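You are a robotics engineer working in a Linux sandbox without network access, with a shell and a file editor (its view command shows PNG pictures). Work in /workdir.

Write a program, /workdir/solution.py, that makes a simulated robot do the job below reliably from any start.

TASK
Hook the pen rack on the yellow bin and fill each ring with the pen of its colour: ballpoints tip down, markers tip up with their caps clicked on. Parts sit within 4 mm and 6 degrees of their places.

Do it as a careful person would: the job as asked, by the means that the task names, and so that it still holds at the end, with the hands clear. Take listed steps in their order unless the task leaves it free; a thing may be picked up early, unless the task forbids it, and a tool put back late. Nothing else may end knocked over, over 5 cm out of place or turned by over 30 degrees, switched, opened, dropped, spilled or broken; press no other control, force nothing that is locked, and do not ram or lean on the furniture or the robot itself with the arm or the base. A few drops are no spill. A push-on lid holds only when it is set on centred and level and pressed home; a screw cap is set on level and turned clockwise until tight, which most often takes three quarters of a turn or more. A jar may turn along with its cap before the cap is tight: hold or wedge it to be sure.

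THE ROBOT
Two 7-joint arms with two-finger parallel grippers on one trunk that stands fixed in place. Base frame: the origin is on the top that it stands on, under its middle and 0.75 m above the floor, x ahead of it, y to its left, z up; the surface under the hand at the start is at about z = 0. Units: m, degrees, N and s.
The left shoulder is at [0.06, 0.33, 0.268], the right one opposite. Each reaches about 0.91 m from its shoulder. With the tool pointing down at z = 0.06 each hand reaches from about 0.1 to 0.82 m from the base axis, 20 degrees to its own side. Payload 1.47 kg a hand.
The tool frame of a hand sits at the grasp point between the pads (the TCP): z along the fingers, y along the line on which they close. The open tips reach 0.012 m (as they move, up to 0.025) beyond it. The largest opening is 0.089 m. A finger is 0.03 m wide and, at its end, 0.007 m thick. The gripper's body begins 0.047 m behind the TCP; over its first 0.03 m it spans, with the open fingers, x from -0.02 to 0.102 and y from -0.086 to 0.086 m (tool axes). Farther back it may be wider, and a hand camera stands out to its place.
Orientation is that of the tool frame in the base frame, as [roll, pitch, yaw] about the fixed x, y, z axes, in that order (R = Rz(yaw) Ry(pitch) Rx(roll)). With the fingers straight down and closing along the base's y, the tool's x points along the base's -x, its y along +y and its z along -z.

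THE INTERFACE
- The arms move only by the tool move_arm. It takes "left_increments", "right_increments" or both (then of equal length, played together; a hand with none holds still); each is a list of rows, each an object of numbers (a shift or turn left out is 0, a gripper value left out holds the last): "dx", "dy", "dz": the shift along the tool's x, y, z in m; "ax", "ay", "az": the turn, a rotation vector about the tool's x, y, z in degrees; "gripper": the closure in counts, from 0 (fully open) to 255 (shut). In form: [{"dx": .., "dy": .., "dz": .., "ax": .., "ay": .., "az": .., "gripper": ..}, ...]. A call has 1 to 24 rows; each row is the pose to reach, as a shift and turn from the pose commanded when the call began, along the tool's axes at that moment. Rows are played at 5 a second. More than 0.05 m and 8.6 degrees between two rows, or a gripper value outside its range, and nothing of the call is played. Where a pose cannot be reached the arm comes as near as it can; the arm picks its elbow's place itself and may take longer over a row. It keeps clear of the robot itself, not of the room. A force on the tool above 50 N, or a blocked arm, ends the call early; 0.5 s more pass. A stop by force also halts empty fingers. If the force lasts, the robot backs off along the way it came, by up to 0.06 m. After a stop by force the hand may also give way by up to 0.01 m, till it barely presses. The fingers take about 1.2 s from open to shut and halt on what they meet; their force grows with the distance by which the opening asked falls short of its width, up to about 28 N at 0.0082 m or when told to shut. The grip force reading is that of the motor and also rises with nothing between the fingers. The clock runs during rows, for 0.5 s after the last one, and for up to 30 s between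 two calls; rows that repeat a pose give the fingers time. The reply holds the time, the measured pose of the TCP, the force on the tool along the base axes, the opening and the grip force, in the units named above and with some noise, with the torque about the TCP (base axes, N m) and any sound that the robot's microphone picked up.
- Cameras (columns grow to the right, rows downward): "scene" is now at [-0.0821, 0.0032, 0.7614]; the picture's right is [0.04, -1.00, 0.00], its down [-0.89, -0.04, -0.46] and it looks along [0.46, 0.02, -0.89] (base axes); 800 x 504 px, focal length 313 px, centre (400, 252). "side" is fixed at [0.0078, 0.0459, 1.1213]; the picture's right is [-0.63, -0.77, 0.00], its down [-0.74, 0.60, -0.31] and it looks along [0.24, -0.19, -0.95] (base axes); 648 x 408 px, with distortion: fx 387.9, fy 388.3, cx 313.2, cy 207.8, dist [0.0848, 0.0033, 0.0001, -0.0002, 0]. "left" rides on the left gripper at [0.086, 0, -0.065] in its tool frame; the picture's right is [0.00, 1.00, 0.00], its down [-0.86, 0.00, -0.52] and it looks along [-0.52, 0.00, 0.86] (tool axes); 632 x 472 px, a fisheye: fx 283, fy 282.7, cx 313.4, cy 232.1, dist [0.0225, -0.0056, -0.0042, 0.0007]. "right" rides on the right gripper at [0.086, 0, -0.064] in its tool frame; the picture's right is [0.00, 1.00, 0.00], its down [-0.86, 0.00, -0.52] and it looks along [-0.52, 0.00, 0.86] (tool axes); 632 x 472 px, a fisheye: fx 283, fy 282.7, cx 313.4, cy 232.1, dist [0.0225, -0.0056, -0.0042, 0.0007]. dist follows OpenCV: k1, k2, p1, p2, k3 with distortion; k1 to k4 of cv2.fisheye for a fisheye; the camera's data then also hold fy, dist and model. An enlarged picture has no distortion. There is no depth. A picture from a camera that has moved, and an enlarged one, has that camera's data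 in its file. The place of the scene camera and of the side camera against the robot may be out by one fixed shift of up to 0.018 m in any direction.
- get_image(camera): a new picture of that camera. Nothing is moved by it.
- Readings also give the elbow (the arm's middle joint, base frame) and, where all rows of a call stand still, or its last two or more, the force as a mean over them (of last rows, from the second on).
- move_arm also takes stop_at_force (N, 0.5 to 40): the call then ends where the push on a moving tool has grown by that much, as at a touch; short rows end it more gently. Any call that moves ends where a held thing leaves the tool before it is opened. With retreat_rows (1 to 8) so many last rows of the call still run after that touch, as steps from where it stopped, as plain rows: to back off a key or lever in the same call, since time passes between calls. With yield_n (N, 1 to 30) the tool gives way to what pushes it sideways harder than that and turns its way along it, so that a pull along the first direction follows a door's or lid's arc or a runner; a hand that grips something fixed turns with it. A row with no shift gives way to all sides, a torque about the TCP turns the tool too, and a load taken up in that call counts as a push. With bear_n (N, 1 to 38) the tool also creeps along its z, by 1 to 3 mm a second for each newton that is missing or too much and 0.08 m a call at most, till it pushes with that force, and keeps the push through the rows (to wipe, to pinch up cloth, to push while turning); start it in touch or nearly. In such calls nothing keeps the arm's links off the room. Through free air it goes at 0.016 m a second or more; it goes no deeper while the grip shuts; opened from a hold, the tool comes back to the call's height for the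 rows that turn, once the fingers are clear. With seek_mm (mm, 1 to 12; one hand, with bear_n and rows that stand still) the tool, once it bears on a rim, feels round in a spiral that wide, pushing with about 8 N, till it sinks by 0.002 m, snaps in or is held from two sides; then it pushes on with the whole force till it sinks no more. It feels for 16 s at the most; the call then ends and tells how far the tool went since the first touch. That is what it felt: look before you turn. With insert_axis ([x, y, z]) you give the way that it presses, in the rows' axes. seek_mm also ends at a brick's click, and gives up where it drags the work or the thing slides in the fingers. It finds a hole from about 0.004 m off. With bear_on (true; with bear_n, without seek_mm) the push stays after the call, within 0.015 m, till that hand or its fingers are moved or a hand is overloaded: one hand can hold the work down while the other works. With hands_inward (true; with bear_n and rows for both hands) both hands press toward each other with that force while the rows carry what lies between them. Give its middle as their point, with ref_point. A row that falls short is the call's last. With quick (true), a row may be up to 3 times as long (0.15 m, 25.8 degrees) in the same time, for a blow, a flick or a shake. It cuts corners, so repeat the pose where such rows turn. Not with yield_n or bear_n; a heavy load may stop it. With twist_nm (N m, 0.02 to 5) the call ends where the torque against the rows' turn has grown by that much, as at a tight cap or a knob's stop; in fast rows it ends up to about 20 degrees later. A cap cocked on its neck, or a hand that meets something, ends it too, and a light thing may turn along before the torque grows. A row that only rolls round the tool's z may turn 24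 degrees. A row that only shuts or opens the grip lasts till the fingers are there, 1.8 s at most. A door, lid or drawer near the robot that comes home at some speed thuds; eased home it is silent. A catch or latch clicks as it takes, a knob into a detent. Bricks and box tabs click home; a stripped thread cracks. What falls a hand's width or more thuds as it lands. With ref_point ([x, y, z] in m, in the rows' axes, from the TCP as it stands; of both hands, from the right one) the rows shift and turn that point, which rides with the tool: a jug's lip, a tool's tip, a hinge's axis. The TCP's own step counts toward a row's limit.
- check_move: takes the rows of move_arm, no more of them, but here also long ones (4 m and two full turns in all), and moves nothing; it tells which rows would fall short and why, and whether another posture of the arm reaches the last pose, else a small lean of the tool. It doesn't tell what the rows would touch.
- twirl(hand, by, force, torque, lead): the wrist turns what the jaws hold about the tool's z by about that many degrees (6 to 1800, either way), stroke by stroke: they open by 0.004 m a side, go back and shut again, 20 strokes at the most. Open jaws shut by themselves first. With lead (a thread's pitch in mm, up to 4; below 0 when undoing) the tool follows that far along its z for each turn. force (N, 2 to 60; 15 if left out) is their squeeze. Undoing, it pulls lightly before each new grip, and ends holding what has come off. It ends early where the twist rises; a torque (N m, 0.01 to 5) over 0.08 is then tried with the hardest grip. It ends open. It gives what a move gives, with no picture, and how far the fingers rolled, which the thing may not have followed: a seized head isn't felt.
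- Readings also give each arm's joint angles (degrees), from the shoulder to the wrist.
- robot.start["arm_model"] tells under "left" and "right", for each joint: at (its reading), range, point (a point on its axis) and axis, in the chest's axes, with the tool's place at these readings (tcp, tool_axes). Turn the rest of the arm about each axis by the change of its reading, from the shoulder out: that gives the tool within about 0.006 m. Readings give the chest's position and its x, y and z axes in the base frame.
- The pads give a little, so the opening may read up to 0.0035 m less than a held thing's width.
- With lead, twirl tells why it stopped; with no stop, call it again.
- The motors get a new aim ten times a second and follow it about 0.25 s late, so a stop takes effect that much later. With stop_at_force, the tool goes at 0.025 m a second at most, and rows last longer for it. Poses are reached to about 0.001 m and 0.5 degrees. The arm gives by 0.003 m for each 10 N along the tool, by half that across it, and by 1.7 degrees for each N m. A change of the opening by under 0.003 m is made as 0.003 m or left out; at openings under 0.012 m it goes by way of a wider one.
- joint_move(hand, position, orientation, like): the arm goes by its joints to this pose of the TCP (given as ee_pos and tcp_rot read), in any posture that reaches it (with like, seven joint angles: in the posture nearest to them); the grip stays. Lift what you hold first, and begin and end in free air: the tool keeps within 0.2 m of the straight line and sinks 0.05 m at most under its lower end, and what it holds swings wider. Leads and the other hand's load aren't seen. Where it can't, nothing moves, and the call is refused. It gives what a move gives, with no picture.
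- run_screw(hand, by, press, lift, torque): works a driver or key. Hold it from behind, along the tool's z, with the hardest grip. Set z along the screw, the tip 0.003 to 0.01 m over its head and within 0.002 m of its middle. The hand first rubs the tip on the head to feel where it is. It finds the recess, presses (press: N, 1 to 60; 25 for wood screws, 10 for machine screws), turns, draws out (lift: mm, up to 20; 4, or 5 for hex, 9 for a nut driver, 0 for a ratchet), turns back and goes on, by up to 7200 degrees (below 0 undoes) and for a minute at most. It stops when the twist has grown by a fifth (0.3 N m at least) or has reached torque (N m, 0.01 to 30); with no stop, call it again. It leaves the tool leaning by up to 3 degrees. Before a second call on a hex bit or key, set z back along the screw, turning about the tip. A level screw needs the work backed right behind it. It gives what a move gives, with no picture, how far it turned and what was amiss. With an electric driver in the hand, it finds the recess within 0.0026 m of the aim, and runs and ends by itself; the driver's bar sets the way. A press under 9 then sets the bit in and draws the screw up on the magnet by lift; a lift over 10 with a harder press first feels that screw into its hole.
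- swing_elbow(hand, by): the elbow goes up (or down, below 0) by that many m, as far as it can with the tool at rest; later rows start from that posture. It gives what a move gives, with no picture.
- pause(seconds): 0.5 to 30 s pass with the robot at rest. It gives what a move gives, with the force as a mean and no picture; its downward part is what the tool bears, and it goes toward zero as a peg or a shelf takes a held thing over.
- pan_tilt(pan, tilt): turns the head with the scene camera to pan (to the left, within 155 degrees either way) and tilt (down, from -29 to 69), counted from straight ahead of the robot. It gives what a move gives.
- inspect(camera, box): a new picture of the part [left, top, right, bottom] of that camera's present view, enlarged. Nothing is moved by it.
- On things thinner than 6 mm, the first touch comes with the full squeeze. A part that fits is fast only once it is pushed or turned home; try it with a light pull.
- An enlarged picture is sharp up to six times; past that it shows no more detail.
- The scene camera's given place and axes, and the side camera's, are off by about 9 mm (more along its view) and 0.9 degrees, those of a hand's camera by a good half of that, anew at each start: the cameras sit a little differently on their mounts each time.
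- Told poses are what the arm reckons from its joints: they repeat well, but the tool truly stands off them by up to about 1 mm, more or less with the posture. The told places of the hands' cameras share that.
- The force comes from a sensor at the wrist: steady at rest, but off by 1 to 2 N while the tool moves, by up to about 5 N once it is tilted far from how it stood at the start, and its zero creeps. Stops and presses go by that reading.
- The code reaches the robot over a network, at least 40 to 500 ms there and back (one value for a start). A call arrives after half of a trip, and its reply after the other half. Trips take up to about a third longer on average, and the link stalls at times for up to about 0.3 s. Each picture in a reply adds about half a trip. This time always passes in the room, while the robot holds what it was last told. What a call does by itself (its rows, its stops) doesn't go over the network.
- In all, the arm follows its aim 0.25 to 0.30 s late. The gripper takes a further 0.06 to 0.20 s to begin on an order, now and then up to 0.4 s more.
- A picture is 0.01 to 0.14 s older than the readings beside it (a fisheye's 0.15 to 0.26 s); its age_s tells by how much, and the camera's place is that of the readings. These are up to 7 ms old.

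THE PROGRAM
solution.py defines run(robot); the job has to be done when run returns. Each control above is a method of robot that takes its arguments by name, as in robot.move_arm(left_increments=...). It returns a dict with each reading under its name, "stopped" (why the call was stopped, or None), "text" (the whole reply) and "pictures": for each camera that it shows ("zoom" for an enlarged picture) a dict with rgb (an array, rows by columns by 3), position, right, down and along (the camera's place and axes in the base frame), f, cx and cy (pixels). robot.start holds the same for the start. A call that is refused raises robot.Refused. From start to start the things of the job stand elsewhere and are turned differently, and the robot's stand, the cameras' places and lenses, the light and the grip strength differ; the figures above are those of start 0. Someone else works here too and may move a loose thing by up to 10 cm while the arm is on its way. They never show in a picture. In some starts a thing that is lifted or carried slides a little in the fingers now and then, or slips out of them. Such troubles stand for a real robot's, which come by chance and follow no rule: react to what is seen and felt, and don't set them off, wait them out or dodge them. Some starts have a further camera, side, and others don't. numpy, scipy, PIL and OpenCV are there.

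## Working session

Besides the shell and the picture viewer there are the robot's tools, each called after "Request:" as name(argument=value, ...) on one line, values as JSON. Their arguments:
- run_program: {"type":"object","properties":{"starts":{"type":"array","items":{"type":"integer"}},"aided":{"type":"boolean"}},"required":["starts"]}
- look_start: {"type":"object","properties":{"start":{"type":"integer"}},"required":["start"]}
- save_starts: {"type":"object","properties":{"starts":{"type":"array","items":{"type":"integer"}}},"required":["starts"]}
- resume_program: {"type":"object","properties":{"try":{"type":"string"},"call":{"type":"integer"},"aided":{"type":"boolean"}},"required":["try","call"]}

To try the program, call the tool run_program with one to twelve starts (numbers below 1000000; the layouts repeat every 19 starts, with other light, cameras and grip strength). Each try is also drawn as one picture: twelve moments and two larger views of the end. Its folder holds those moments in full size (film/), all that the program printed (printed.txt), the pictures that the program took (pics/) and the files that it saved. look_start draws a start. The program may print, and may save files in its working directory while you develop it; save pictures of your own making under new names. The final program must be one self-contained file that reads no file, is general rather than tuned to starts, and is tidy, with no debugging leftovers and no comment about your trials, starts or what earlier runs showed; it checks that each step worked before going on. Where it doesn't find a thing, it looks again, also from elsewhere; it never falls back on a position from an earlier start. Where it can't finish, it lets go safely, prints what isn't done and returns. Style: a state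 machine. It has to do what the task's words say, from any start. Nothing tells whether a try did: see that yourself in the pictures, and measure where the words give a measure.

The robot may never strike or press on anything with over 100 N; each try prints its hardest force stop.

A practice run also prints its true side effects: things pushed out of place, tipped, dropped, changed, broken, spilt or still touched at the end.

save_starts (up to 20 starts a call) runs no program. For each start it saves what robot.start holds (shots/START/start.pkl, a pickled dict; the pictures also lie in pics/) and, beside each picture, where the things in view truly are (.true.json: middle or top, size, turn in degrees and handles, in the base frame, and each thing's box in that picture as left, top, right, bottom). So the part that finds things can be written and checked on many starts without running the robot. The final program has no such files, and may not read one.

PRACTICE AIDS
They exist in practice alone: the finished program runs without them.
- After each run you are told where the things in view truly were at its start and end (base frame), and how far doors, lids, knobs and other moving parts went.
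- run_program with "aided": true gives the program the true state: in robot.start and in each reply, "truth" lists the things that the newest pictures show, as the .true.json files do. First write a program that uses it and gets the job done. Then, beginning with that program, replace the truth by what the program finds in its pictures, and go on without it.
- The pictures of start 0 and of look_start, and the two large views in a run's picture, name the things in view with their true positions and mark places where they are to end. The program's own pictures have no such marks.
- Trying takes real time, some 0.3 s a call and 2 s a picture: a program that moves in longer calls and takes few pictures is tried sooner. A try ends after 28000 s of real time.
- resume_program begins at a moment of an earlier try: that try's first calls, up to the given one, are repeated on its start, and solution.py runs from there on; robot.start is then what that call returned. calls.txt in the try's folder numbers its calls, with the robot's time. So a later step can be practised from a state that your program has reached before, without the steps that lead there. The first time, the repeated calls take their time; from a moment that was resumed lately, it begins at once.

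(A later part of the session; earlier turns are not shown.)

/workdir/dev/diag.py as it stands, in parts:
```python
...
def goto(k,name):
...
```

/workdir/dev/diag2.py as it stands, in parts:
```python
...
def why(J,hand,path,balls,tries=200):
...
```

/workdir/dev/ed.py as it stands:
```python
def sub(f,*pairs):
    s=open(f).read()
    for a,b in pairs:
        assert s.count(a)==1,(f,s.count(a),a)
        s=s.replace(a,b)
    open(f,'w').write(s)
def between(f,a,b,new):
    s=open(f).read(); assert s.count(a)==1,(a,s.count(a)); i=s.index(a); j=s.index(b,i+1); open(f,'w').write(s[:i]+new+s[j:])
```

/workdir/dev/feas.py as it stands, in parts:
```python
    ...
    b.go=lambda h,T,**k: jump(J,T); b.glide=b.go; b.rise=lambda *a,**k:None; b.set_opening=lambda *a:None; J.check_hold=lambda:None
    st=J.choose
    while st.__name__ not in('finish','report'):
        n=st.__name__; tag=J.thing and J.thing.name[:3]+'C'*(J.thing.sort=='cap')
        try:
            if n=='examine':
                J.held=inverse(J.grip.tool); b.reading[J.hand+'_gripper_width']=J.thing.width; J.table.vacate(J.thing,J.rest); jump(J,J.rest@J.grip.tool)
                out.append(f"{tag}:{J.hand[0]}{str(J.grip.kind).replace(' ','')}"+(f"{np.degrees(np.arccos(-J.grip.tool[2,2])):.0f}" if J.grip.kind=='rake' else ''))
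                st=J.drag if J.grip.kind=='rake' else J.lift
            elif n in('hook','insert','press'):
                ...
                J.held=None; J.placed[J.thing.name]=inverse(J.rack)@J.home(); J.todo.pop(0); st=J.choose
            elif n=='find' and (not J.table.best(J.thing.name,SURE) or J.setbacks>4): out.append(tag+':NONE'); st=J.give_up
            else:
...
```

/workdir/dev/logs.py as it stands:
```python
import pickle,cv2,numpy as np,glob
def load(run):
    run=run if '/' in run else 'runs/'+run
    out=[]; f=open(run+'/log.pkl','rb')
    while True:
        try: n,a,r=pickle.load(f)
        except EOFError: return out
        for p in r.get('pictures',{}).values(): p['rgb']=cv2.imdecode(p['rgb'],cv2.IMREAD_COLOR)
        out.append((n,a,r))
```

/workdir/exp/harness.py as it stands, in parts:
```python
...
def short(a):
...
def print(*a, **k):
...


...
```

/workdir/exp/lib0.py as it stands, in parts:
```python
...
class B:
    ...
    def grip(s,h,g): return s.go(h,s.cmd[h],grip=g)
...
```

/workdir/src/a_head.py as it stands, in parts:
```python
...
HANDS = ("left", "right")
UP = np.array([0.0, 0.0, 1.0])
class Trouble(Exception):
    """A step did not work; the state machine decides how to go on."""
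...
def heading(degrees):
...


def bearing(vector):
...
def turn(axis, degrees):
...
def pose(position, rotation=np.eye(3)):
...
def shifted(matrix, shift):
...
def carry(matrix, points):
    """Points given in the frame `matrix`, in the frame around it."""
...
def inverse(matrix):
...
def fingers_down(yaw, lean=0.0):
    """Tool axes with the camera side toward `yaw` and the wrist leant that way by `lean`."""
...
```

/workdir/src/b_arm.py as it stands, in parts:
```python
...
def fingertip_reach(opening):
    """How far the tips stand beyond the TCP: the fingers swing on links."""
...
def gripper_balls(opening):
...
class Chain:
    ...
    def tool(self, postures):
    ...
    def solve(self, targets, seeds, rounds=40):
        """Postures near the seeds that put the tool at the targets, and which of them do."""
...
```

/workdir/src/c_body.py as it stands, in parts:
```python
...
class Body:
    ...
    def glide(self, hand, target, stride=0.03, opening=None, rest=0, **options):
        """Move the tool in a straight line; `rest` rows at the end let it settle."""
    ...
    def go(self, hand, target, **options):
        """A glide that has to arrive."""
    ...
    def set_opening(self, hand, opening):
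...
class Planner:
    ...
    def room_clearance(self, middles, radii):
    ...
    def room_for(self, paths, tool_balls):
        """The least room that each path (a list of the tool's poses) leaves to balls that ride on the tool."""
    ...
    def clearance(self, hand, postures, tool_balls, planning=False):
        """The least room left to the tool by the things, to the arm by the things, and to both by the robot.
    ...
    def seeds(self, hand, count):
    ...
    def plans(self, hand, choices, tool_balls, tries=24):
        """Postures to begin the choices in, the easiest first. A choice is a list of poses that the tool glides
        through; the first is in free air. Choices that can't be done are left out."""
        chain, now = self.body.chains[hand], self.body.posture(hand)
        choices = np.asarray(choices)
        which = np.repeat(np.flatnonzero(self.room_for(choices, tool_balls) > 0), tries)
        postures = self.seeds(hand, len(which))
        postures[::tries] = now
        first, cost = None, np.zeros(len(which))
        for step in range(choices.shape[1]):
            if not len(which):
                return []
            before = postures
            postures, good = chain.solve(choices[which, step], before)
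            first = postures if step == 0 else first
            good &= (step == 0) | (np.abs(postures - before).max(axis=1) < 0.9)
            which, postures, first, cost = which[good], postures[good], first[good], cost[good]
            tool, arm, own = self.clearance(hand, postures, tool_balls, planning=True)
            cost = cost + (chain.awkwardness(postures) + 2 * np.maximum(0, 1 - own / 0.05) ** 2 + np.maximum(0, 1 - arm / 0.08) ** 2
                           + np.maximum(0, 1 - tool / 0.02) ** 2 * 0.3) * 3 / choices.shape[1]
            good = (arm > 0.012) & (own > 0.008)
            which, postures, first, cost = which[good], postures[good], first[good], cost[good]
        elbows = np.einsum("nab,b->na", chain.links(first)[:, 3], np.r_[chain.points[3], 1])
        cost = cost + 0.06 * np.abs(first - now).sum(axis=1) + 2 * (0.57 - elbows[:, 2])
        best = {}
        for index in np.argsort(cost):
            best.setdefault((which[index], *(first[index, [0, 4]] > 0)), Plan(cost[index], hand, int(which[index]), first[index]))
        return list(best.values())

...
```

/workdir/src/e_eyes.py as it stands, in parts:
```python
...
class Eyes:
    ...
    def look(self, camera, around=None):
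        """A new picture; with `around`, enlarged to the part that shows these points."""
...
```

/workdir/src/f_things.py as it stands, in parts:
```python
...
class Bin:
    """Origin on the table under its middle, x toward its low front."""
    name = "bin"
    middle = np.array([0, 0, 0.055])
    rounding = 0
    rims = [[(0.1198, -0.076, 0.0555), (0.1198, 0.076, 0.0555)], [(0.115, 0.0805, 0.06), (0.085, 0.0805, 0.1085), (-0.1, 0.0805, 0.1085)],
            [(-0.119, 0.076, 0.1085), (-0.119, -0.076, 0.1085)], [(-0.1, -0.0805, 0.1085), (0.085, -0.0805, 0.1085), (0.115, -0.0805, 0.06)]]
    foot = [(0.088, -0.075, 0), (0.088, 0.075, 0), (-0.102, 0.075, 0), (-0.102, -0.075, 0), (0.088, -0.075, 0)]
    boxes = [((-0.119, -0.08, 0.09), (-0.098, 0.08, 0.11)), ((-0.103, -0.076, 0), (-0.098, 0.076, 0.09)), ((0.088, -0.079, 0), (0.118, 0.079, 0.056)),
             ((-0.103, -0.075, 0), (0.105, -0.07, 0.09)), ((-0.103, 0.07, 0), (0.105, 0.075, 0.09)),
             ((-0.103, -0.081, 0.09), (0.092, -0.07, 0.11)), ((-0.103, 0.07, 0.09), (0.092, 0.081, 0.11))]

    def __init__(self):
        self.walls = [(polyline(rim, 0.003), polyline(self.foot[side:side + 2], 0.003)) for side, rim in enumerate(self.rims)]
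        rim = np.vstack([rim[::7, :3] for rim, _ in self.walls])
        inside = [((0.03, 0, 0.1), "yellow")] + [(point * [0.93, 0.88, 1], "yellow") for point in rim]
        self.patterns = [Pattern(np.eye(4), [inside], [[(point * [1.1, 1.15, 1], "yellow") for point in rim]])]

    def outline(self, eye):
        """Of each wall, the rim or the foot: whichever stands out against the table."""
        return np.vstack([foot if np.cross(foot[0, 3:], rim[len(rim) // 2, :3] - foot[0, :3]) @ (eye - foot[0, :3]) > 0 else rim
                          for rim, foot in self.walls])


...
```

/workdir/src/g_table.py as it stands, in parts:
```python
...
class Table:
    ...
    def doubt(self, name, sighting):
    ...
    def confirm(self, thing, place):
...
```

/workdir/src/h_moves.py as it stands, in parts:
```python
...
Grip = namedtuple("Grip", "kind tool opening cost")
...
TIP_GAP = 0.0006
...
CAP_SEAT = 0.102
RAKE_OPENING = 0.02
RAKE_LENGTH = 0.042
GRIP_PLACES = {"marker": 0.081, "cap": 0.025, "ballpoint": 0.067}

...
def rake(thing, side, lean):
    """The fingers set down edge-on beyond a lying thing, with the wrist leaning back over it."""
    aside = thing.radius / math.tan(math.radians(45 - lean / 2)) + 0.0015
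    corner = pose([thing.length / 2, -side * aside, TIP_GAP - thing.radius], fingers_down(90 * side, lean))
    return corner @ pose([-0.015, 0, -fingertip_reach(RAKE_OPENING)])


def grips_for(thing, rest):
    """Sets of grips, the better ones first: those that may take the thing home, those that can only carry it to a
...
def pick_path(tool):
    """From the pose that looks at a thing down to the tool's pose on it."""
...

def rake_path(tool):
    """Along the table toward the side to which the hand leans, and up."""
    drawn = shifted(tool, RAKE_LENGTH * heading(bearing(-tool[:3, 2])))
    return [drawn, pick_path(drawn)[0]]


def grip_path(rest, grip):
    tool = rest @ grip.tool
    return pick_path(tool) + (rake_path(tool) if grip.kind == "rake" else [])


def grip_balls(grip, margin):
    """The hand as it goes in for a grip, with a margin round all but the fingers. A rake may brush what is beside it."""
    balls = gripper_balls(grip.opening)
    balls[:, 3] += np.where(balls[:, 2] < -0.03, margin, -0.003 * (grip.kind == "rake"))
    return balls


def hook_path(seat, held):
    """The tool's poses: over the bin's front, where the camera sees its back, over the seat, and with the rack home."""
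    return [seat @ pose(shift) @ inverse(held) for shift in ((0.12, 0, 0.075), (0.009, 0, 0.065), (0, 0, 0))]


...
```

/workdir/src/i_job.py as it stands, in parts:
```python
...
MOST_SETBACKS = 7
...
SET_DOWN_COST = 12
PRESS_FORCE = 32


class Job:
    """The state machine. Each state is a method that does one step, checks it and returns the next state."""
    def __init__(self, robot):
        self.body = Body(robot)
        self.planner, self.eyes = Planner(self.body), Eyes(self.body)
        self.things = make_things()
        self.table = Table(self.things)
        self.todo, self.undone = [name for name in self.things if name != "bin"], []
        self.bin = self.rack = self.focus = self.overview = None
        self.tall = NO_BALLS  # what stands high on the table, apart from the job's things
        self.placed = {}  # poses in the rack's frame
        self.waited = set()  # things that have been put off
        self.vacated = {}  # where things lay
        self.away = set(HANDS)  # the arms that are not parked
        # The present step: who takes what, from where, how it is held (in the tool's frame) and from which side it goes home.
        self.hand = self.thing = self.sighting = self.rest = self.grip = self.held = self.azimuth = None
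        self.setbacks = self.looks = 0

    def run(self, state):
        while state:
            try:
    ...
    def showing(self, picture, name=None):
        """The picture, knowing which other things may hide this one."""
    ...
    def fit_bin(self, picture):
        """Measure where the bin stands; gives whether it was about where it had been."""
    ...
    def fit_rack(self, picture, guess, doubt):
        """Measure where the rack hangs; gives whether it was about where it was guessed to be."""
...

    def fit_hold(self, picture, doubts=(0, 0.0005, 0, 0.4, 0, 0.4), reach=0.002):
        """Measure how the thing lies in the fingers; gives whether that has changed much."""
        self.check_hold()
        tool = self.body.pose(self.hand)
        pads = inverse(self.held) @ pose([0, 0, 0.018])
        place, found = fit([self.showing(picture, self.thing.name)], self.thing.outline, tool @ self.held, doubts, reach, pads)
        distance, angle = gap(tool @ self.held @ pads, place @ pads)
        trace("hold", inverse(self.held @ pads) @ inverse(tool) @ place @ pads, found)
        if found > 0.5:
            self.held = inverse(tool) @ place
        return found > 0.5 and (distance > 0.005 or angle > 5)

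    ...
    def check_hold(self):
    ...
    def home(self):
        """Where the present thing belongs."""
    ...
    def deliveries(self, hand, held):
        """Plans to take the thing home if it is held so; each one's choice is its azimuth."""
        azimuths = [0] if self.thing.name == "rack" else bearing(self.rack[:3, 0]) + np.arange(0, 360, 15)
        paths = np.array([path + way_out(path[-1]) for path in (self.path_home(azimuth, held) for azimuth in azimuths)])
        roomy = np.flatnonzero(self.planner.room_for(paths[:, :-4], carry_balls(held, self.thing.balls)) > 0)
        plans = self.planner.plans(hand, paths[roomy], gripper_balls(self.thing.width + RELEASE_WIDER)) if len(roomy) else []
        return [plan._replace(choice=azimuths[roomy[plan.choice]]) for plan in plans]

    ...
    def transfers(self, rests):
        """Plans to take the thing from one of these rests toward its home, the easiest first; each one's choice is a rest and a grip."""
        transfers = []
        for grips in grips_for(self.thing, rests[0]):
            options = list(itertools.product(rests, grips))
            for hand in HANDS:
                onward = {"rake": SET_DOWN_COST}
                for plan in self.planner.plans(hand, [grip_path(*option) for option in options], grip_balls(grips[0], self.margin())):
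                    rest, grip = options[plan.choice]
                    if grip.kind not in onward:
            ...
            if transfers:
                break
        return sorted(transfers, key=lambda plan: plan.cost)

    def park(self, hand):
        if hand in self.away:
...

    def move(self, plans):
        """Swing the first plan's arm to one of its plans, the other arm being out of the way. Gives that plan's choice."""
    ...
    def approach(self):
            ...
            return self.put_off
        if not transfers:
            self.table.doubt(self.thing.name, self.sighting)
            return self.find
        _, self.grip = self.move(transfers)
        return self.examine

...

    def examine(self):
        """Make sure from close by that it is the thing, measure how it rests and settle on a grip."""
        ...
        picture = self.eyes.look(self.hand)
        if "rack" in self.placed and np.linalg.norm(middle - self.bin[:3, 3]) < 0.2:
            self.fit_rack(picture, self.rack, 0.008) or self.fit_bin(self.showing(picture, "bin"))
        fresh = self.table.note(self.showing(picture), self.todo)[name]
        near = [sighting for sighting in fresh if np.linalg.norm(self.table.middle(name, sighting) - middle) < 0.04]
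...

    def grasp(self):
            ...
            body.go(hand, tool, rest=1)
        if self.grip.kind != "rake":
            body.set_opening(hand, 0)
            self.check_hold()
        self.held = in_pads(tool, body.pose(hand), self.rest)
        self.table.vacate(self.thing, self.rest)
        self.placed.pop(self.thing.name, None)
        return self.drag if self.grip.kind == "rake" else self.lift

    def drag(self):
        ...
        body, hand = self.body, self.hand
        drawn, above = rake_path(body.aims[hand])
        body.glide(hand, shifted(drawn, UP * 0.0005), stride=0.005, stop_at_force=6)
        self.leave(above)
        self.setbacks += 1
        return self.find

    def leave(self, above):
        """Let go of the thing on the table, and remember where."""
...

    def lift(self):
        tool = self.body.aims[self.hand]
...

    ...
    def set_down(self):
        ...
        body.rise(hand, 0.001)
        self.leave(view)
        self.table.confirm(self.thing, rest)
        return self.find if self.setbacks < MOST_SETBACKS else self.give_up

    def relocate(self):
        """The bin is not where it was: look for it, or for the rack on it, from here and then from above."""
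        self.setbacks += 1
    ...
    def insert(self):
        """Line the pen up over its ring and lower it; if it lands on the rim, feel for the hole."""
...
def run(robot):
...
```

```bash
cd /workdir && cat > /tmp/e.py <<'EOF'
import sys; sys.path.insert(0,'dev')
from ed import *
between('src/h_moves.py','def rake_path(','def grip_balls(','''def rake_path(tool):
    """Along the table toward the side to which the hand leans, straightening it, and up."""
    yaw = bearing(tool[:3, 0])
    drawn = pose((tool @ RAKE_CORNER)[:3, 3] + RAKE_LENGTH * heading(yaw), fingers_down(yaw, 5)) @ inverse(RAKE_CORNER)
    return [drawn, pick_path(drawn)[0]]


def grip_path(rest, grip):
    path = pick_path(rest @ grip.tool)
    if grip.kind != "rake":
        return path
    drawn, above = rake_path(path[-1])
    return [above, *path[1:], drawn, above]


''')
sub('src/h_moves.py',
('RAKE_LENGTH = 0.042\n','RAKE_LENGTH = 0.045\nRAKE_CORNER = pose([0.015, 0, fingertip_reach(RAKE_OPENING)])\n'),
('''    corner = pose([thing.length / 2, -side * aside, TIP_GAP - thing.radius], fingers_down(90 * side, lean))
    return corner @ pose([-0.015, 0, -fingertip_reach(RAKE_OPENING)])
''','''    return pose([thing.length / 2, -side * aside, TIP_GAP - thing.radius], fingers_down(90 * side, lean)) @ inverse(RAKE_CORNER)
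'''))
sub('src/i_job.py',
('''        drawn, above = rake_path(body.aims[hand])
        body.glide(hand, shifted(drawn, UP * 0.0005), stride=0.005, stop_at_force=6)
        self.leave(above)
''','''        drawn, above = rake_path(body.aims[hand])
        body.glide(hand, shifted(drawn, UP * 0.0005), stride=0.005, stop_at_force=6)
        self.table.confirm(self.thing, shifted(self.rest, (body.pose(hand)[:3, 3] - (self.rest @ self.grip.tool)[:3, 3]) * [1, 1, 0]))
        body.go(hand, above, stride=0.02)
'''),
('''        if self.grip.kind != "rake":
            body.set_opening(hand, 0)
            self.check_hold()
        self.held''','''        if self.grip.kind == "rake":
            return self.drag
        body.set_opening(hand, 0)
        self.check_hold()
        self.held'''),
('return self.drag if self.grip.kind == "rake" else self.lift','return self.lift'),
('''        self.leave(view)
        self.table.confirm(self.thing, rest)
''','''        self.table.confirm(self.thing, rest)
        self.held = None
        body.set_opening(hand, self.grip.opening)
        body.go(hand, view, stride=0.02)
'''))
between('src/i_job.py','    def leave(self','    def lift(self','')
sub('dev/feas.py',("J.held=inverse(J.grip.tool); b.reading","J.held=None if J.grip.kind=='rake' else inverse(J.grip.tool); b.reading"))
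EOF
python3 /tmp/e.py; export OMP_NUM_THREADS=1; cat > /tmp/a.py <<'EOF'
import sys; sys.path.insert(0,'dev')
from diag2 import *
for k in (8,5):
    J=goto(k,'clear'); print('==',k,short(J.rest),short(inverse(J.bin)@J.rest))
    G=grips_for(J.thing,J.rest)[-1]; P=[grip_path(J.rest,g) for g in G]; B=grip_balls(G[0],0.003)
    for g,p in zip(G,P):
        p=np.array(p); mid=np.einsum("mab,sb->msa",p[:,:3,:3],B[:,:3])+p[:,None,:3,3]; c=J.planner.room_clearance(mid,B[:,3]); i=np.unravel_index(c.argmin(),c.shape)
        if c.min()>-0.01: print(round(np.degrees(np.arccos(-p[3][2,2]))),round(c.min()*1000,1),i[0],B[i[1]],[why(J,h,p,B) for h in HANDS] if c.min()>0 else '')
EOF
python3 -W ignore /tmp/a.py
```

```text
== 8 <[261.3 401.8   5.2] rv[  0.   0. -85.] yaw-85.0> <[ -89.8 -118.1    5.2] rv[0. 0. 4.] yaw4.0>
15 -1.5 3 [-0.043 -0.008 -0.095  0.019] 
18 -0.1 3 [-0.043 -0.008 -0.095  0.019] 
21 2.5 4 [-0.043 -0.008 -0.095  0.019] ['ik77/77 arm128 own-1 ok0', 'ik87/87 arm128 own-40 ok0']
24 2.1 4 [-0.043 -0.008 -0.095  0.019] ['ik81/81 arm127 own-1 ok0', 'ik93/93 arm127 own-40 ok0']
27 1.7 4 [-0.043 -0.008 -0.095  0.019] ['ik79/79 arm127 own-0 ok0', 'ik78/78 arm127 own-39 ok0']
== 5 <[260.9 373.5   5.2] rv[ -0.  -0. -97.] yaw-97.0> <[ -61.6 -119.     5.2] rv[ 0.  0. -8.] yaw-8.0>
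15 4.5 3 [-0.043  0.008 -0.095  0.019] ['ik61/61 arm139 own-16 ok0', 'ik99/99 arm139 own-50 ok0']
18 8.7 3 [-0.043  0.008 -0.095  0.019] ['ik59/59 arm139 own-15 ok0', 'ik95/95 arm139 own-50 ok0']
21 13.5 3 [-0.043  0.008 -0.095  0.019] ['ik60/60 arm139 own-15 ok0', 'ik85/85 arm139 own-49 ok0']
24 16.5 4 [-0.043  0.008 -0.095  0.019] ['ik60/60 arm139 own-15 ok0', 'ik86/86 arm139 own-49 ok0']
27 16.1 4 [-0.043  0.008 -0.095  0.019] ['ik52/52 arm138 own-14 ok0', 'ik95/95 arm138 own-49 ok0']
```

```bash
cd /workdir && cat > /tmp/e.py <<'EOF'
import sys; sys.path.insert(0,'dev')
from ed import *
sub('src/h_moves.py',('fingers_down(yaw, 5)) @','fingers_down(yaw, 10)) @'),('return [drawn, pick_path(drawn)[0]]','return [drawn, shifted(drawn, 0.08 * UP)]'))
EOF
python3 /tmp/e.py; export OMP_NUM_THREADS=1; python3 -W ignore /tmp/a.py
```

```text
== 8 <[261.3 401.8   5.2] rv[  0.   0. -85.] yaw-85.0> <[ -89.8 -118.1    5.2] rv[0. 0. 4.] yaw4.0>
15 -1.5 3 [-0.043 -0.008 -0.095  0.019] 
18 -0.1 3 [-0.043 -0.008 -0.095  0.019] 
21 2.6 3 [-0.043 -0.008 -0.095  0.019] ['ik26/26 arm98 own-3 ok0', 'ik88/88 arm98 own-48 ok0']
24 4.8 3 [-0.011  -0.0135  0.021   0.001 ] ['ik30/30 arm97 own-2 ok0', 'ik93/93 arm97 own-48 ok0']
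27 5.1 3 [-0.011  -0.0135  0.021   0.001 ] ['ik33/33 arm97 own-2 ok0', 'ik80/80 arm97 own-47 ok0']
== 5 <[260.9 373.5   5.2] rv[ -0.  -0. -97.] yaw-97.0> <[ -61.6 -119.     5.2] rv[ 0.  0. -8.] yaw-8.0>
15 4.5 3 [-0.043  0.008 -0.095  0.019] ['ik22/22 arm112 own-18 ok0', 'ik94/94 arm112 own-54 ok0']
18 8.7 3 [-0.043  0.008 -0.095  0.019] ['ik23/23 arm112 own-17 ok0', 'ik92/92 arm112 own-54 ok0']
21 13.5 3 [-0.043  0.008 -0.095  0.019] ['ik27/27 arm112 own-17 ok0', 'ik82/82 arm112 own-54 ok0']
24 18.6 3 [-0.043  0.008 -0.095  0.019] ['ik20/20 arm111 own-17 ok0', 'ik82/82 arm111 own-53 ok0']
27 19.8 3 [-0.011   0.0135  0.021   0.001 ] ['ik26/26 arm111 own-16 ok0', 'ik91/91 arm111 own-53 ok0']
```

```bash
cd /workdir && export OMP_NUM_THREADS=1; cat > /tmp/a.py <<'EOF'
import sys; sys.path.insert(0,'dev')
from diag2 import *
C=pose([0.015,0,fingertip_reach(0)])
def rk(th,side,lean,tip,drawn=0,lean0=None):
    aside=th.radius/math.tan(math.radians(45-(lean0 or lean)/2))+0.0015
    return pose([th.length/2,side*(drawn-aside),TIP_GAP-th.radius+0.007*abs(math.sin(math.radians(tip)))],turn('y',tip)@fingers_down(90*side,lean))@inverse(C)
for k in (8,5):
    J=goto(k,'clear'); print('==',k)
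    B=grip_balls(Grip('rake',0,0,0),0.003)
    for lean in (18,21,24,27,30,33):
      row=[]
      for tip in (-30,-22,-14,14,22,30):
        best=None
        for side in (1,-1):
            t=J.rest@rk(J.thing,side,lean,tip); d=J.rest@rk(J.thing,side,lean-12,tip,0.045,lean)
            p=[d@pose([0,0,-0.08]),t@pose([0,0,-0.04]),t,d,d@pose([0,0,-0.08])]
            room=J.planner.room_for([p],B)[0]
            if room<-0.003: continue
            ch=J.body.chains['left']; q=J.planner.seeds('left',60); m=np.full(60,1.0)
            for i,T in enumerate(p):
                b=q; q,g=ch.solve(T,q); g&=(i==0)|(np.abs(q-b).max(1)<0.9); q=q[g]; m=m[g]
                if not len(q): break
                tt,a,o=J.planner.clearance('left',q,B,planning=True); m=np.minimum(m,np.minimum(o,a))
            best=f'{room*1000:4.0f}/{m.max()*1000 if len(q) else -99:4.0f}'
        row.append(best or '    -    ')
      print(lean,' '.join(row))
EOF
python3 -W ignore /tmp/a.py
```

```text
== 8
18     -         -         -       -1/  13     -         -    
21     -       -3/   1    0/ -10    2/   6     -         -    
24    2/  -1    3/  -6    5/ -18    5/ -40    0/   9     -    
27    6/  -6    6/ -59    6/ -25    6/ -48    5/   4    1/  10
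30    7/ -11    7/ -17    6/ -99    6/ -51    6/ -50    6/   5
33    7/ -15    7/ -99    7/ -99    6/ -60    6/  -5    6/   0
== 5
18     -         -        0/ -39   13/  -4   12/   3   12/   8
21     -        1/  -5    6/ -15   19/ -44   19/  -3   19/   2
24    3/  -6    7/ -10   11/ -22   21/ -45   22/  -9   22/  -3
27    9/ -11   13/ -16   17/ -28   22/ -51   22/ -56   22/  -9
30   15/ -16   19/ -99   21/ -99   22/ -99   22/ -65   23/ -14
33   21/ -20   21/ -25   21/ -99   22/ -99   23/ -71   23/ -18
```

```bash
cd /workdir && cat > /tmp/e.py <<'EOF'
import sys; sys.path.insert(0,'dev')
from ed import *
sub('src/h_moves.py',
('''def hook_path(''','''def wall_paths(place):
    """Ways down onto the bin's side walls, ahead of the rack."""
    return [pick_path(place @ pose([along, side * 0.0755, 0.11], fingers_down(0))) for along in (0.045, 0.06) for side in (1, -1)]


def hook_path('''))
sub('src/i_job.py',
('PRESS_FORCE = 32\n','PRESS_FORCE = 32\nMOST_NUDGE = 0.038\n'),
('''        self.away = set(HANDS)''','''        self.nudged = np.zeros(3)  # how far the bin has been slid
        self.away = set(HANDS)'''),
('''        if not transfers:
            self.table.doubt(self.thing.name, self.sighting)
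            return self.find
''','''        if not transfers and self.nudge_needed() is not None:
            return self.nudge
        if not transfers:
            self.table.doubt(self.thing.name, self.sighting)
            return self.find
'''),
('''    def park(self''','''    def nudge_needed(self):
        """The shift that takes the bin away from a thing close beside it, if there is any leeway left for that."""
        x, y, _ = carry(inverse(self.bin) @ self.rest, self.thing.middle)
        beyond = np.abs([x, y]) - Bin.half
        away = -np.sign((x, y)[beyond.argmax()]) * self.bin[:3, beyond.argmax()]
        shift = MOST_NUDGE * away - self.nudged
        return shift if -0.01 < beyond.max() < 0.07 and shift @ away > 0.01 and self.setbacks < MOST_SETBACKS else None

    def park(self'''),
('''    def examine(self''','''    def nudge(self):
        """There is no room for the hand between the thing and the bin: take the bin by a wall and slide it a little."""
        body, shift = self.body, self.nudge_needed()
        self.setbacks += 1
        plans = [plan for hand in HANDS for plan in self.planner.plans(hand, wall_paths(self.bin), gripper_balls(WALL_OPENING))]
        if not plans:
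            raise Trouble("the bin is in the way and out of reach")
        choice = self.move(sorted(plans, key=lambda plan: plan.cost))
        if not self.see_bin(self.eyes.look(self.hand)):
            return self.relocate
        above, *_, tool = wall_paths(self.bin)[choice]
        body.go(self.hand, above, opening=WALL_OPENING)
        body.go(self.hand, tool, stride=0.008, stop_at_force=5)
        if not 0.002 < body.set_opening(self.hand, 0) < 0.016:
            raise Trouble("the bin's wall is not in the fingers")
        body.glide(self.hand, shifted(tool, shift), stride=0.004, stop_at_force=8)
        shift = (body.pose(self.hand) - tool)[:3, 3] * [1, 1, 0]
        self.nudged, self.bin, self.rack = self.nudged + shift, shifted(self.bin, shift), shifted(self.rack, shift)
        body.set_opening(self.hand, WALL_OPENING)
        body.go(self.hand, shifted(above, shift), stride=0.02)
        self.see_bin(self.eyes.look(self.hand))
        return self.find

    def examine(self'''),
('''        if "rack" in self.placed and np.linalg.norm(middle - self.bin[:3, 3]) < 0.2:
            self.fit_rack(picture, self.rack, 0.008) or self.fit_bin(self.showing(picture, "bin"))
''','''        if np.linalg.norm(middle - self.bin[:3, 3]) < 0.2:
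            self.see_bin(picture)
'''),
('''    def fit_hold(self''','''    def see_bin(self, picture):
        """Measure where the bin stands, by the rack on it if that can be; gives whether it was about where it had been."""
        return "rack" in self.placed and self.fit_rack(picture, self.rack, 0.008) or self.fit_bin(self.showing(picture, "bin"))

    def fit_hold(self'''))
sub('src/h_moves.py',('RAKE_OPENING = 0.02\n','WALL_OPENING = 0.03\nRAKE_OPENING = 0.02\n'))
sub('src/f_things.py',('''    middle = np.array([0, 0, 0.055])
''','''    middle = np.array([0, 0, 0.055])
    half = np.array([0.119, 0.0805])
'''))
sub('dev/feas.py',("            elif n=='find' and","""            elif n=='nudge':
                sh=J.nudge_needed(); P=[plan for hand in HANDS for plan in J.planner.plans(hand, wall_paths(J.bin), gripper_balls(WALL_OPENING))]; out.append(f'NUDGE{len(P)}'); J.move(sorted(P,key=lambda p:p.cost)); J.nudged=J.nudged+sh; J.bin=shifted(J.bin,sh); J.rack=shifted(J.rack,sh); J.setbacks+=1; st=J.find
            elif n=='find' and"""),
("    st=J.choose\n","""    st=J.choose
    if os.environ.get('FROM'):
        J.azimuth=0
        while J.todo[0]!=os.environ['FROM']:
            J.thing=J.things[J.todo[0]]; J.placed[J.todo[0]]=inverse(J.rack)@J.home(); J.todo.pop(0)
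    if os.environ.get('TR'):
        import lib; lib.Job.run.__globals__['trace']=lambda *a: a[0] in ('sighting','set down') and print('   ',*map(short,a))
"""))
EOF
python3 /tmp/e.py; export OMP_NUM_THREADS=1; (FROM=clear TR=1 python3 -W ignore dev/feas.py 8 5 > /tmp/f1.txt 2>&1 &) ; FROM=clear TR=1 python3 -W ignore dev/feas.py 11 1 3; cat /tmp/f1.txt
```

```text
    sighting <[259.3 -15.2   5.2] rv[  0.   0. -85.] yaw-85.0> 1 (np.float64(12.972035726468667), 'left', 'rake')
    sighting <[219.9 -18.7   5.2] rv[  0.   0. -85.] yaw-85.0> 1.0000 (np.float64(2.7294051059712063), 'right', (0, 16))
11 cle:lrake21 cle:r(0,16)@0 16 6
    sighting <[251.1 -10.    5.2] rv[ -0.  -0. -91.] yaw-91.0> 1 (np.float64(12.897193218039689), 'left', 'rake')
    sighting <[211.5  -9.3   5.2] rv[ -0.  -0. -91.] yaw-91.0> 1.0000 (np.float64(2.073637002725617), 'left', (0, 16))
    set down <[211.5  -9.3   5.2] rv[ -0.  -0. -91.] yaw-91.0> 2.1147
    sighting <[211.5  -9.3   5.2] rv[ -0.  -0. -91.] yaw-91.0> 1.0000 (np.float64(1.871202395818338), 'left', (0, 16))
    set down <[211.5  -9.3   5.2] rv[ -0.  -0. -91.] yaw-91.0> 2.1176
    sighting <[211.5  -9.3   5.2] rv[ -0.  -0. -91.] yaw-91.0> 1.0000 (np.float64(1.8886591584706172), 'left', (0, 16))
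    set down <[211.5  -9.3   5.2] rv[ -0.  -0. -91.] yaw-91.0> 2.1342
    sighting <[211.5  -9.3   5.2] rv[ -0.  -0. -91.] yaw-91.0> 1.0000 (np.float64(1.8834618890795307), 'left', (0, 16))
    set down <[211.5  -9.3   5.2] rv[ -0.  -0. -91.] yaw-91.0> 2.1341
1 cle:lrake21 cle:l(0,16) cle:SET_DOWN cle:l(0,16) cle:SET_DOWN cle:l(0,16) cle:SET_DOWN cle:l(0,16) cle:SET_DOWN cle:NONE 16 11
    sighting <[241.7 -44.    5.2] rv[  0.   0. -88.] yaw-88.0> 1 (np.float64(12.877468007437717), 'left', 'rake')
    sighting <[202.1 -45.4   5.2] rv[  0.   0. -88.] yaw-88.0> 1.0000 (np.float64(1.7752779590903485), 'left', (0, 9))
    set down <[202.1 -45.4   5.2] rv[  0.   0. -88.] yaw-88.0> 1.9136
    sighting <[202.1 -45.4   5.2] rv[  0.   0. -88.] yaw-88.0> 1.0000 (np.float64(1.6757526470151505), 'left', (0, 9))
    set down <[202.1 -45.4   5.2] rv[  0.   0. -88.] yaw-88.0> 1.9243
    sighting <[202.1 -45.4   5.2] rv[  0.   0. -88.] yaw-88.0> 1.0000 (np.float64(1.69539363274111), 'left', (0, 9))
    set down <[202.1 -45.4   5.2] rv[  0.   0. -88.] yaw-88.0> 1.9257
    sighting <[202.1 -45.4   5.2] rv[  0.   0. -88.] yaw-88.0> 1.0000 (np.float64(1.6830432771465733), 'left', (0, 9))
    set down <[202.1 -45.4   5.2] rv[  0.   0. -88.] yaw-88.0> 1.9275
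3 cle:lrake21 cle:l(0,9) cle:SET_DOWN cle:l(0,9) cle:SET_DOWN cle:l(0,9) cle:SET_DOWN cle:l(0,9) cle:SET_DOWN cle:NONE 15 9
    sighting <[261.3 401.8   5.2] rv[  0.   0. -85.] yaw-85.0> 1 []
    sighting <[261.3 401.8   5.2] rv[  0.   0. -85.] yaw-85.0> 1 (np.float64(3.2230494908197387), 'left', (0, 0))
8 NUDGE17 cle:l(0,0)@-15 13 20
    sighting <[260.9 373.5   5.2] rv[ -0.  -0. -97.] yaw-97.0> 1 []
    sighting <[260.9 373.5   5.2] rv[ -0.  -0. -97.] yaw-97.0> 1 (np.float64(2.6829258574568753), 'left', (0, 16))
5 NUDGE20 cle:l(0,16)@-15 12 3
```

```bash
cd /workdir && cat > /tmp/e.py <<'EOF'
import sys; sys.path.insert(0,'dev')
from ed import *
sub('src/i_job.py',
('''        azimuths = [0] if self.thing.name == "rack" else bearing(self.rack[:3, 0]) + np.arange(0, 360, 15)
''','''        roll = math.degrees(math.atan2(held[1, 2], held[1, 1]))
        azimuths = [0] if self.thing.name == "rack" else bearing(self.rack[:3, 0]) - roll + np.arange(0, 360, 15)
'''),
('onward = {"rake": SET_DOWN_COST}','onward = {kind: SET_DOWN_COST for who, kind in self.dead_ends | {(hand, "rake")} if who == hand}'),
('''        self.setbacks = self.looks = 0

    def run''','''        self.setbacks = self.looks = 0
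        self.dead_ends = set()  # hands and kinds of grip that have not got the present thing home

    def run'''),
('''        self.setbacks = self.looks = 0
        while''','''        self.setbacks = self.looks = 0
        self.dead_ends.clear()
        while'''),
('''        if not plans:
            self.setbacks += 1
            return self.set_down
''','''        if not plans:
            self.dead_ends.add((self.hand, self.grip.kind))
            self.setbacks += 1
            return self.set_down
'''))
sub('src/c_body.py',
('''                           + np.maximum(0, 1 - tool / 0.02) ** 2 * 0.3) * 3 / choices.shape[1]
''','''                           + 0.3 * np.maximum(0, 1 - tool / 0.02) ** 2 + 2 * np.maximum(0, 1 - tool / 0.003) ** 2) * 3 / choices.shape[1]
'''))
EOF
python3 /tmp/e.py; export OMP_NUM_THREADS=1; (python3 -W ignore dev/feas.py 8 11 7 0 9 10 1 3 14 > /tmp/f1.txt 2>&1 &) ; python3 -W ignore dev/feas.py 4 5 6 12 13 15 16 17 18 > /tmp/f2.txt 2>&1; sleep 25; cat /tmp/f1.txt /tmp/f2.txt
```

```text
8 rac:l90 bla:l(0,0)@-159 tea:l(0,0)@-165 ora:r(180,22) ora:SET_DOWN ora:r(0,22)@19 pur:r(0,22)@0 oraC:l0@-45 purC:l0@-45 red:l(0,9)@15 whi:l(0,9)@-3 blu:l(0,0)@0 NUDGE18 cle:l(0,16)@-18 65 27
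11 rac:l-90 bla:l(0,0)@141 tea:r(0,22)@0 ora:PUT_OFF pur:r(0,22)@-15 ora:l(0,12)@-180 oraC:r0@15 purC:r0@-105 red:r(0,0)@12 whi:r(0,9)@15 blu:r(0,9)@0 cle:lrake21 cle:r(0,16)@0 63 26
7 rac:r90 bla:r(0,0)@-124 tea:r(0,12)@9 ora:r(0,22)@11 pur:r(0,22)@0 oraC:r0@-45 purC:r0@-30 red:r(0,0)@15 whi:r(0,0)@0 blu:r(0,16)@15 cle:lrake21 cle:r(0,16)@0 57 23
0 rac:l-90 bla:l(0,0)@126 tea:l(0,22)@-180 ora:r(0,22)@6 pur:r(0,22)@0 oraC:r0@-45 purC:r0@-45 red:l(0,9)@-75 whi:r(0,9)@15 blu:r(0,9)@0 cle:lrake21 cle:r(0,16)@3 66 32
9 rac:l90 bla:l(0,12)@165 tea:l(0,-12) tea:SET_DOWN tea:l(0,0)@165 ora:l(0,12)@150 pur:l(0,12)@-180 oraC:l0@-105 purC:l0@-75 red:r(0,0)@15 whi:r(0,9)@15 blu:l(0,0) blu:SET_DOWN blu:r(0,9)@0 cle:lrake21 cle:r(0,0)@-15 70 34
10 rac:l-90 bla:l(0,0)@150 tea:r(0,22)@-19 ora:r(0,0) ora:SET_DOWN ora:l(0,0)@150 pur:r(0,22)@0 oraC:r0@-45 purC:r0@-45 red:r(0,0)@12 whi:r(0,16)@15 blu:r(0,9)@0 cle:lrake21 cle:r(0,16)@0 70 39
1 rac:l-90 bla:l(0,12)@156 tea:r(0,22)@4 ora:l(0,12)@154 pur:l(0,22)@-171 oraC:r0@-30 purC:r0@165 red:r(0,0)@12 whi:r(0,9)@15 blu:r(0,16)@0 cle:rrake21 cle:r(0,9)@-15 60 25
3 rac:r90 bla:l(0,12)@165 tea:l(0,22)@-180 ora:l(0,12)@154 pur:l(0,12)@-176 oraC:r0@-15 purC:r0@-45 red:r(0,0)@15 whi:r(0,9)@15 blu:r(0,16)@15 cle:lrake21 cle:r(0,16)@0 59 24
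14 rac:r-90 bla:l(0,0)@146 tea:l(0,22)@-180 ora:l(0,0)@154 pur:r(0,22)@0 oraC:r0@-75 purC:r0@-105 red:r(0,9)@12 whi:r(0,9)@15 blu:r(0,16)@0 cle:lrake21 cle:r(0,0)@-12 64 21
4 rac:l-90 bla:l(0,12)@156 tea:r(0,22)@-6 ora:l(0,0)@150 pur:l(0,12)@-176 oraC:r0@-15 purC:r-12@-75 red:r(0,0)@15 whi:r(0,9)@0 blu:r(0,16)@18 cle:lrake21 cle:r(0,9)@-15 58 23
5 rac:l90 bla:l(0,0)@146 tea:l(0,0)@-150 ora:l(0,12)@161 pur:l(0,12)@-180 oraC:l0@0 purC:l0@-45 red:l(0,0)@15 whi:l(0,9)@15 blu:l(0,9)@0 NUDGE19 cle:l(0,0)@-15 58 26
6 rac:l-90 bla:l(0,0)@141 tea:l(0,22)@-176 ora:l(0,0)@159 pur:l(0,12)@-180 oraC:r0@-15 purC:r0@-60 red:r(0,0)@15 whi:r(0,9)@15 blu:l(0,0) blu:SET_DOWN blu:r(0,9)@0 cle:lrake21 cle:r(0,0)@-15 71 29
12 rac:r90 bla:l(0,0)@150 tea:l(0,12)@-161 ora:r(0,0)@-180 pur:r(0,22)@0 oraC:r0@0 purC:r0@-90 red:r(0,9)@30 whi:r(0,16)@15 blu:r(0,9)@0 cle:rrake15 cle:r(0,0)@-15 59 36
13 rac:l-90 bla:l(0,0)@150 tea:l(0,22)@-180 ora:l(0,12)@165 pur:l(0,12)@-176 oraC:r0@-15 purC:r0@-45 red:r(0,0)@27 whi:r(0,9)@15 blu:r(0,16)@0 cle:lrake21 cle:r(0,16)@3 54 23
15 rac:r90 bla:l(0,0)@150 tea:l(0,12)@165 ora:l(0,12)@159 pur:l(0,12)@176 oraC:r0@-15 purC:r0@-75 red:r(0,9)@15 whi:r(0,16)@0 blu:r(0,9)@0 cle:lrake21 cle:r(0,9)@-15 65 29
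16 rac:r90 bla:l(0,0)@141 tea:l(0,22)@-180 ora:r(0,22)@24 pur:r(0,22)@-9 oraC:r0@-45 purC:r0@150 red:r(0,0)@15 whi:r(0,16)@0 blu:r(0,9)@0 cle:rrake15 cle:r(0,0)@-15 54 22
17 rac:r-90 bla:r(0,12)@161 tea:l(180,22) tea:SET_DOWN tea:l(0,0)@-165 ora:r(0,0)@165 pur:r(0,0)@-180 oraC:r0@-180 purC:r0@-180 red:r(0,9)@-60 whi:r(0,16)@-30 blu:r(0,16)@-30 cle:rrake21 cle:r(0,0)@-30 56 19
18 rac:r-90 bla:l(0,12)@156 tea:r(0,12)@0 ora:r(0,0) ora:SET_DOWN ora:l(0,12)@165 pur:l(0,12)@-176 oraC:l0@-15 purC:r0@-15 red:r(0,0)@12 whi:r(0,9)@0 blu:r(0,16)@15 cle:lrake21 cle:r(0,9)@-12 68 28
```

```bash
cd /workdir && python3 dev/build.py
```

```text
(no output)
```

Request:
run_program(starts=[7,8], aided=true)

```text
start 7: the program ran to its end; ended at 673 s after 429 calls; force stops 0; side effects: none; picture: runs/027_start7/film.png
truly, at the start (base frame, m): pen rack middle [0.489, 0.131, 0.038], turned -97.0 degrees; permanent marker middle [0.247, 0.105, 0.009], turned 16.0 degrees; chart marker middle [0.176, -0.222, 0.008], turned -180.0 degrees; chart marker middle [0.2, -0.274, 0.008], turned 176.0 degrees; chart marker middle [0.081, 0.206, 0.009], turned -134.0 degrees; ballpoint pen middle [0.301, 0.296, 0.005], turned -166.0 degrees; ballpoint pen middle [0.194, -0.058, 0.005], turned 175.0 degrees; ballpoint pen middle [0.465, 0.29, 0.005], turned -47.0 degrees; ballpoint pen middle [0.264, -0.092, 0.005], turned 7.0 degrees; marker cap middle [0.507, -0.342, 0.021], turned 93.0 degrees; marker cap middle [0.392, -0.254, 0.021], turned -145.0 degrees; parts bin middle [0.381, -0.086, 0.055], turned -89.0 degrees; marker cap middle [0.261, 0.053, 0.01], turned 16.0 degrees; blue pen button middle [0.414, 0.242, 0.005], slid to -0.0 (shut 0.0, open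 0.005); white pen button middle [0.2, 0.012, 0.005], slid to -0.0 (shut 0.0, open 0.005); cable box lid middle [0.506, -0.1, -0.001], turned to -0.0 degrees (shut 0.0, open 105.0)
truly, at the end (base frame, m): pen rack middle [0.38, -0.019, 0.106], turned -89.0 degrees; permanent marker middle [0.326, 0.001, 0.14], turned -48.0 degrees; chart marker middle [0.362, 0.001, 0.14], turned -121.0 degrees; chart marker middle [0.397, 0.001, 0.14], turned -89.0 degrees; chart marker middle [0.432, 0.002, 0.14], turned 106.0 degrees; ballpoint pen middle [0.328, -0.057, 0.137], turned 122.0 degrees; ballpoint pen middle [0.364, -0.061, 0.137], turned 107.0 degrees; ballpoint pen middle [0.399, -0.062, 0.137], turned 76.0 degrees; ballpoint pen middle [0.195, -0.06, 0.005], turned 175.0 degrees; marker cap middle [0.362, 0.001, 0.194], turned 88.0 degrees; marker cap middle [0.397, 0.001, 0.194], turned -99.0 degrees
truly, parts that move: blue pen button slides from 0 (shut) to 5 (open) mm: -0 at the start, -0 to -0 on the way, -0 at the end; white pen button slides from 0 (shut) to 5 (open) mm: -0 at the start, -0 to -0 on the way, -0 at the end; cable box lid turns from 0 (shut) to 105 (open) degrees: -0 at the start, -0 to -0 on the way, -0 at the end; clear pen button slides from 0 (shut) to 5 (open) mm: -0 at the start, -0 to -0 on the way, -0 at the end; red pen button slides from 0 (shut) to 5 (open) mm: -0 at the start, -0 to -0 on the way, -0 at the end
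clear: its ring is not to be seen
clear: its ring is not to be seen
clear: its ring is not to be seen
clear: its ring is not to be seen
clear: its ring is not to be seen
clear: its ring is not to be seen
Not done: clear.
sim 673 s, real 1151 s, calls 429

start 8: the program ran to its end; ended at 671 s after 434 calls; force stops 0; side effects: none; picture: runs/027_start8/film.png
truly, at the start (base frame, m): pen rack middle [0.45, 0.544, 0.038], turned -97.0 degrees; permanent marker middle [0.239, 0.505, 0.009], turned 26.0 degrees; chart marker middle [0.203, 0.175, 0.008], turned 175.0 degrees; chart marker middle [0.277, 0.101, 0.008], turned 129.0 degrees; chart marker middle [0.133, 0.635, 0.009], turned -113.0 degrees; ballpoint pen middle [0.277, 0.667, 0.005], turned 164.0 degrees; ballpoint pen middle [0.191, 0.301, 0.005], turned 165.0 degrees; ballpoint pen middle [0.404, 0.672, 0.005], turned -112.0 degrees; ballpoint pen middle [0.267, 0.337, 0.005], turned 5.0 degrees; marker cap middle [0.311, 0.152, 0.021], turned -150.0 degrees; marker cap middle [0.4, 0.12, 0.021], turned -176.0 degrees; mains module middle [0.41, 0.02, 0.023], turned -90.0 degrees; jack carrier middle [0.33, 0.02, 0.023], turned -90.0 degrees; jack carrier middle [0.41, -0.05, 0.023], turned -90.0 degrees; fuse module middle [0.33, -0.05, 0.023], turned -90.0 degrees; blank module middle [0.25, 0.02, 0.023], turned -90.0 degrees
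truly, at the end (base frame, m): pen rack middle [0.42, 0.379, 0.106], turned -89.0 degrees; permanent marker middle [0.366, 0.399, 0.14], turned -21.0 degrees; chart marker middle [0.402, 0.399, 0.14], turned -104.0 degrees; chart marker middle [0.437, 0.4, 0.14], turned -89.0 degrees; chart marker middle [0.472, 0.401, 0.14], turned -58.0 degrees; ballpoint pen middle [0.371, 0.335, 0.137], turned 101.0 degrees; ballpoint pen middle [0.191, 0.301, 0.005], turned 165.0 degrees; ballpoint pen middle [0.438, 0.336, 0.137], turned 76.0 degrees; ballpoint pen middle [0.474, 0.336, 0.137], turned 61.0 degrees; marker cap middle [0.402, 0.399, 0.194], turned -90.0 degrees; marker cap middle [0.437, 0.4, 0.194], turned -113.0 degrees
truly, parts that move: blue pen button slides from 0 (shut) to 5 (open) mm: -0 at the start, -0 to -0 on the way, -0 at the end; clear pen button slides from 0 (shut) to 5 (open) mm: -0 at the start, -0 to -0 on the way, -0 at the end; white pen button slides from 0 (shut) to 5 (open) mm: -0 at the start, -0 to -0 on the way, -0 at the end; cable box lid turns from 0 (shut) to 105 (open) degrees: -0 at the start, -0 to -0 on the way, -0 at the end; red pen button slides from 0 (shut) to 5 (open) mm: -0 at the start, -0 to -0 on the way, -0 at the end
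rack: it is not in the fingers
white: the left hand stopped 21 mm and 0 degrees short
white: the left hand stopped 16 mm and 0 degrees short
white: the left hand stopped 15 mm and 0 degrees short
white: the left hand stopped 20 mm and 0 degrees short
white: the left hand stopped 16 mm and 0 degrees short
white: the left hand stopped 15 mm and 0 degrees short
white: the left hand stopped 15 mm and 0 degrees short
Not done: white.
sim 671 s, real 1192 s, calls 434
```

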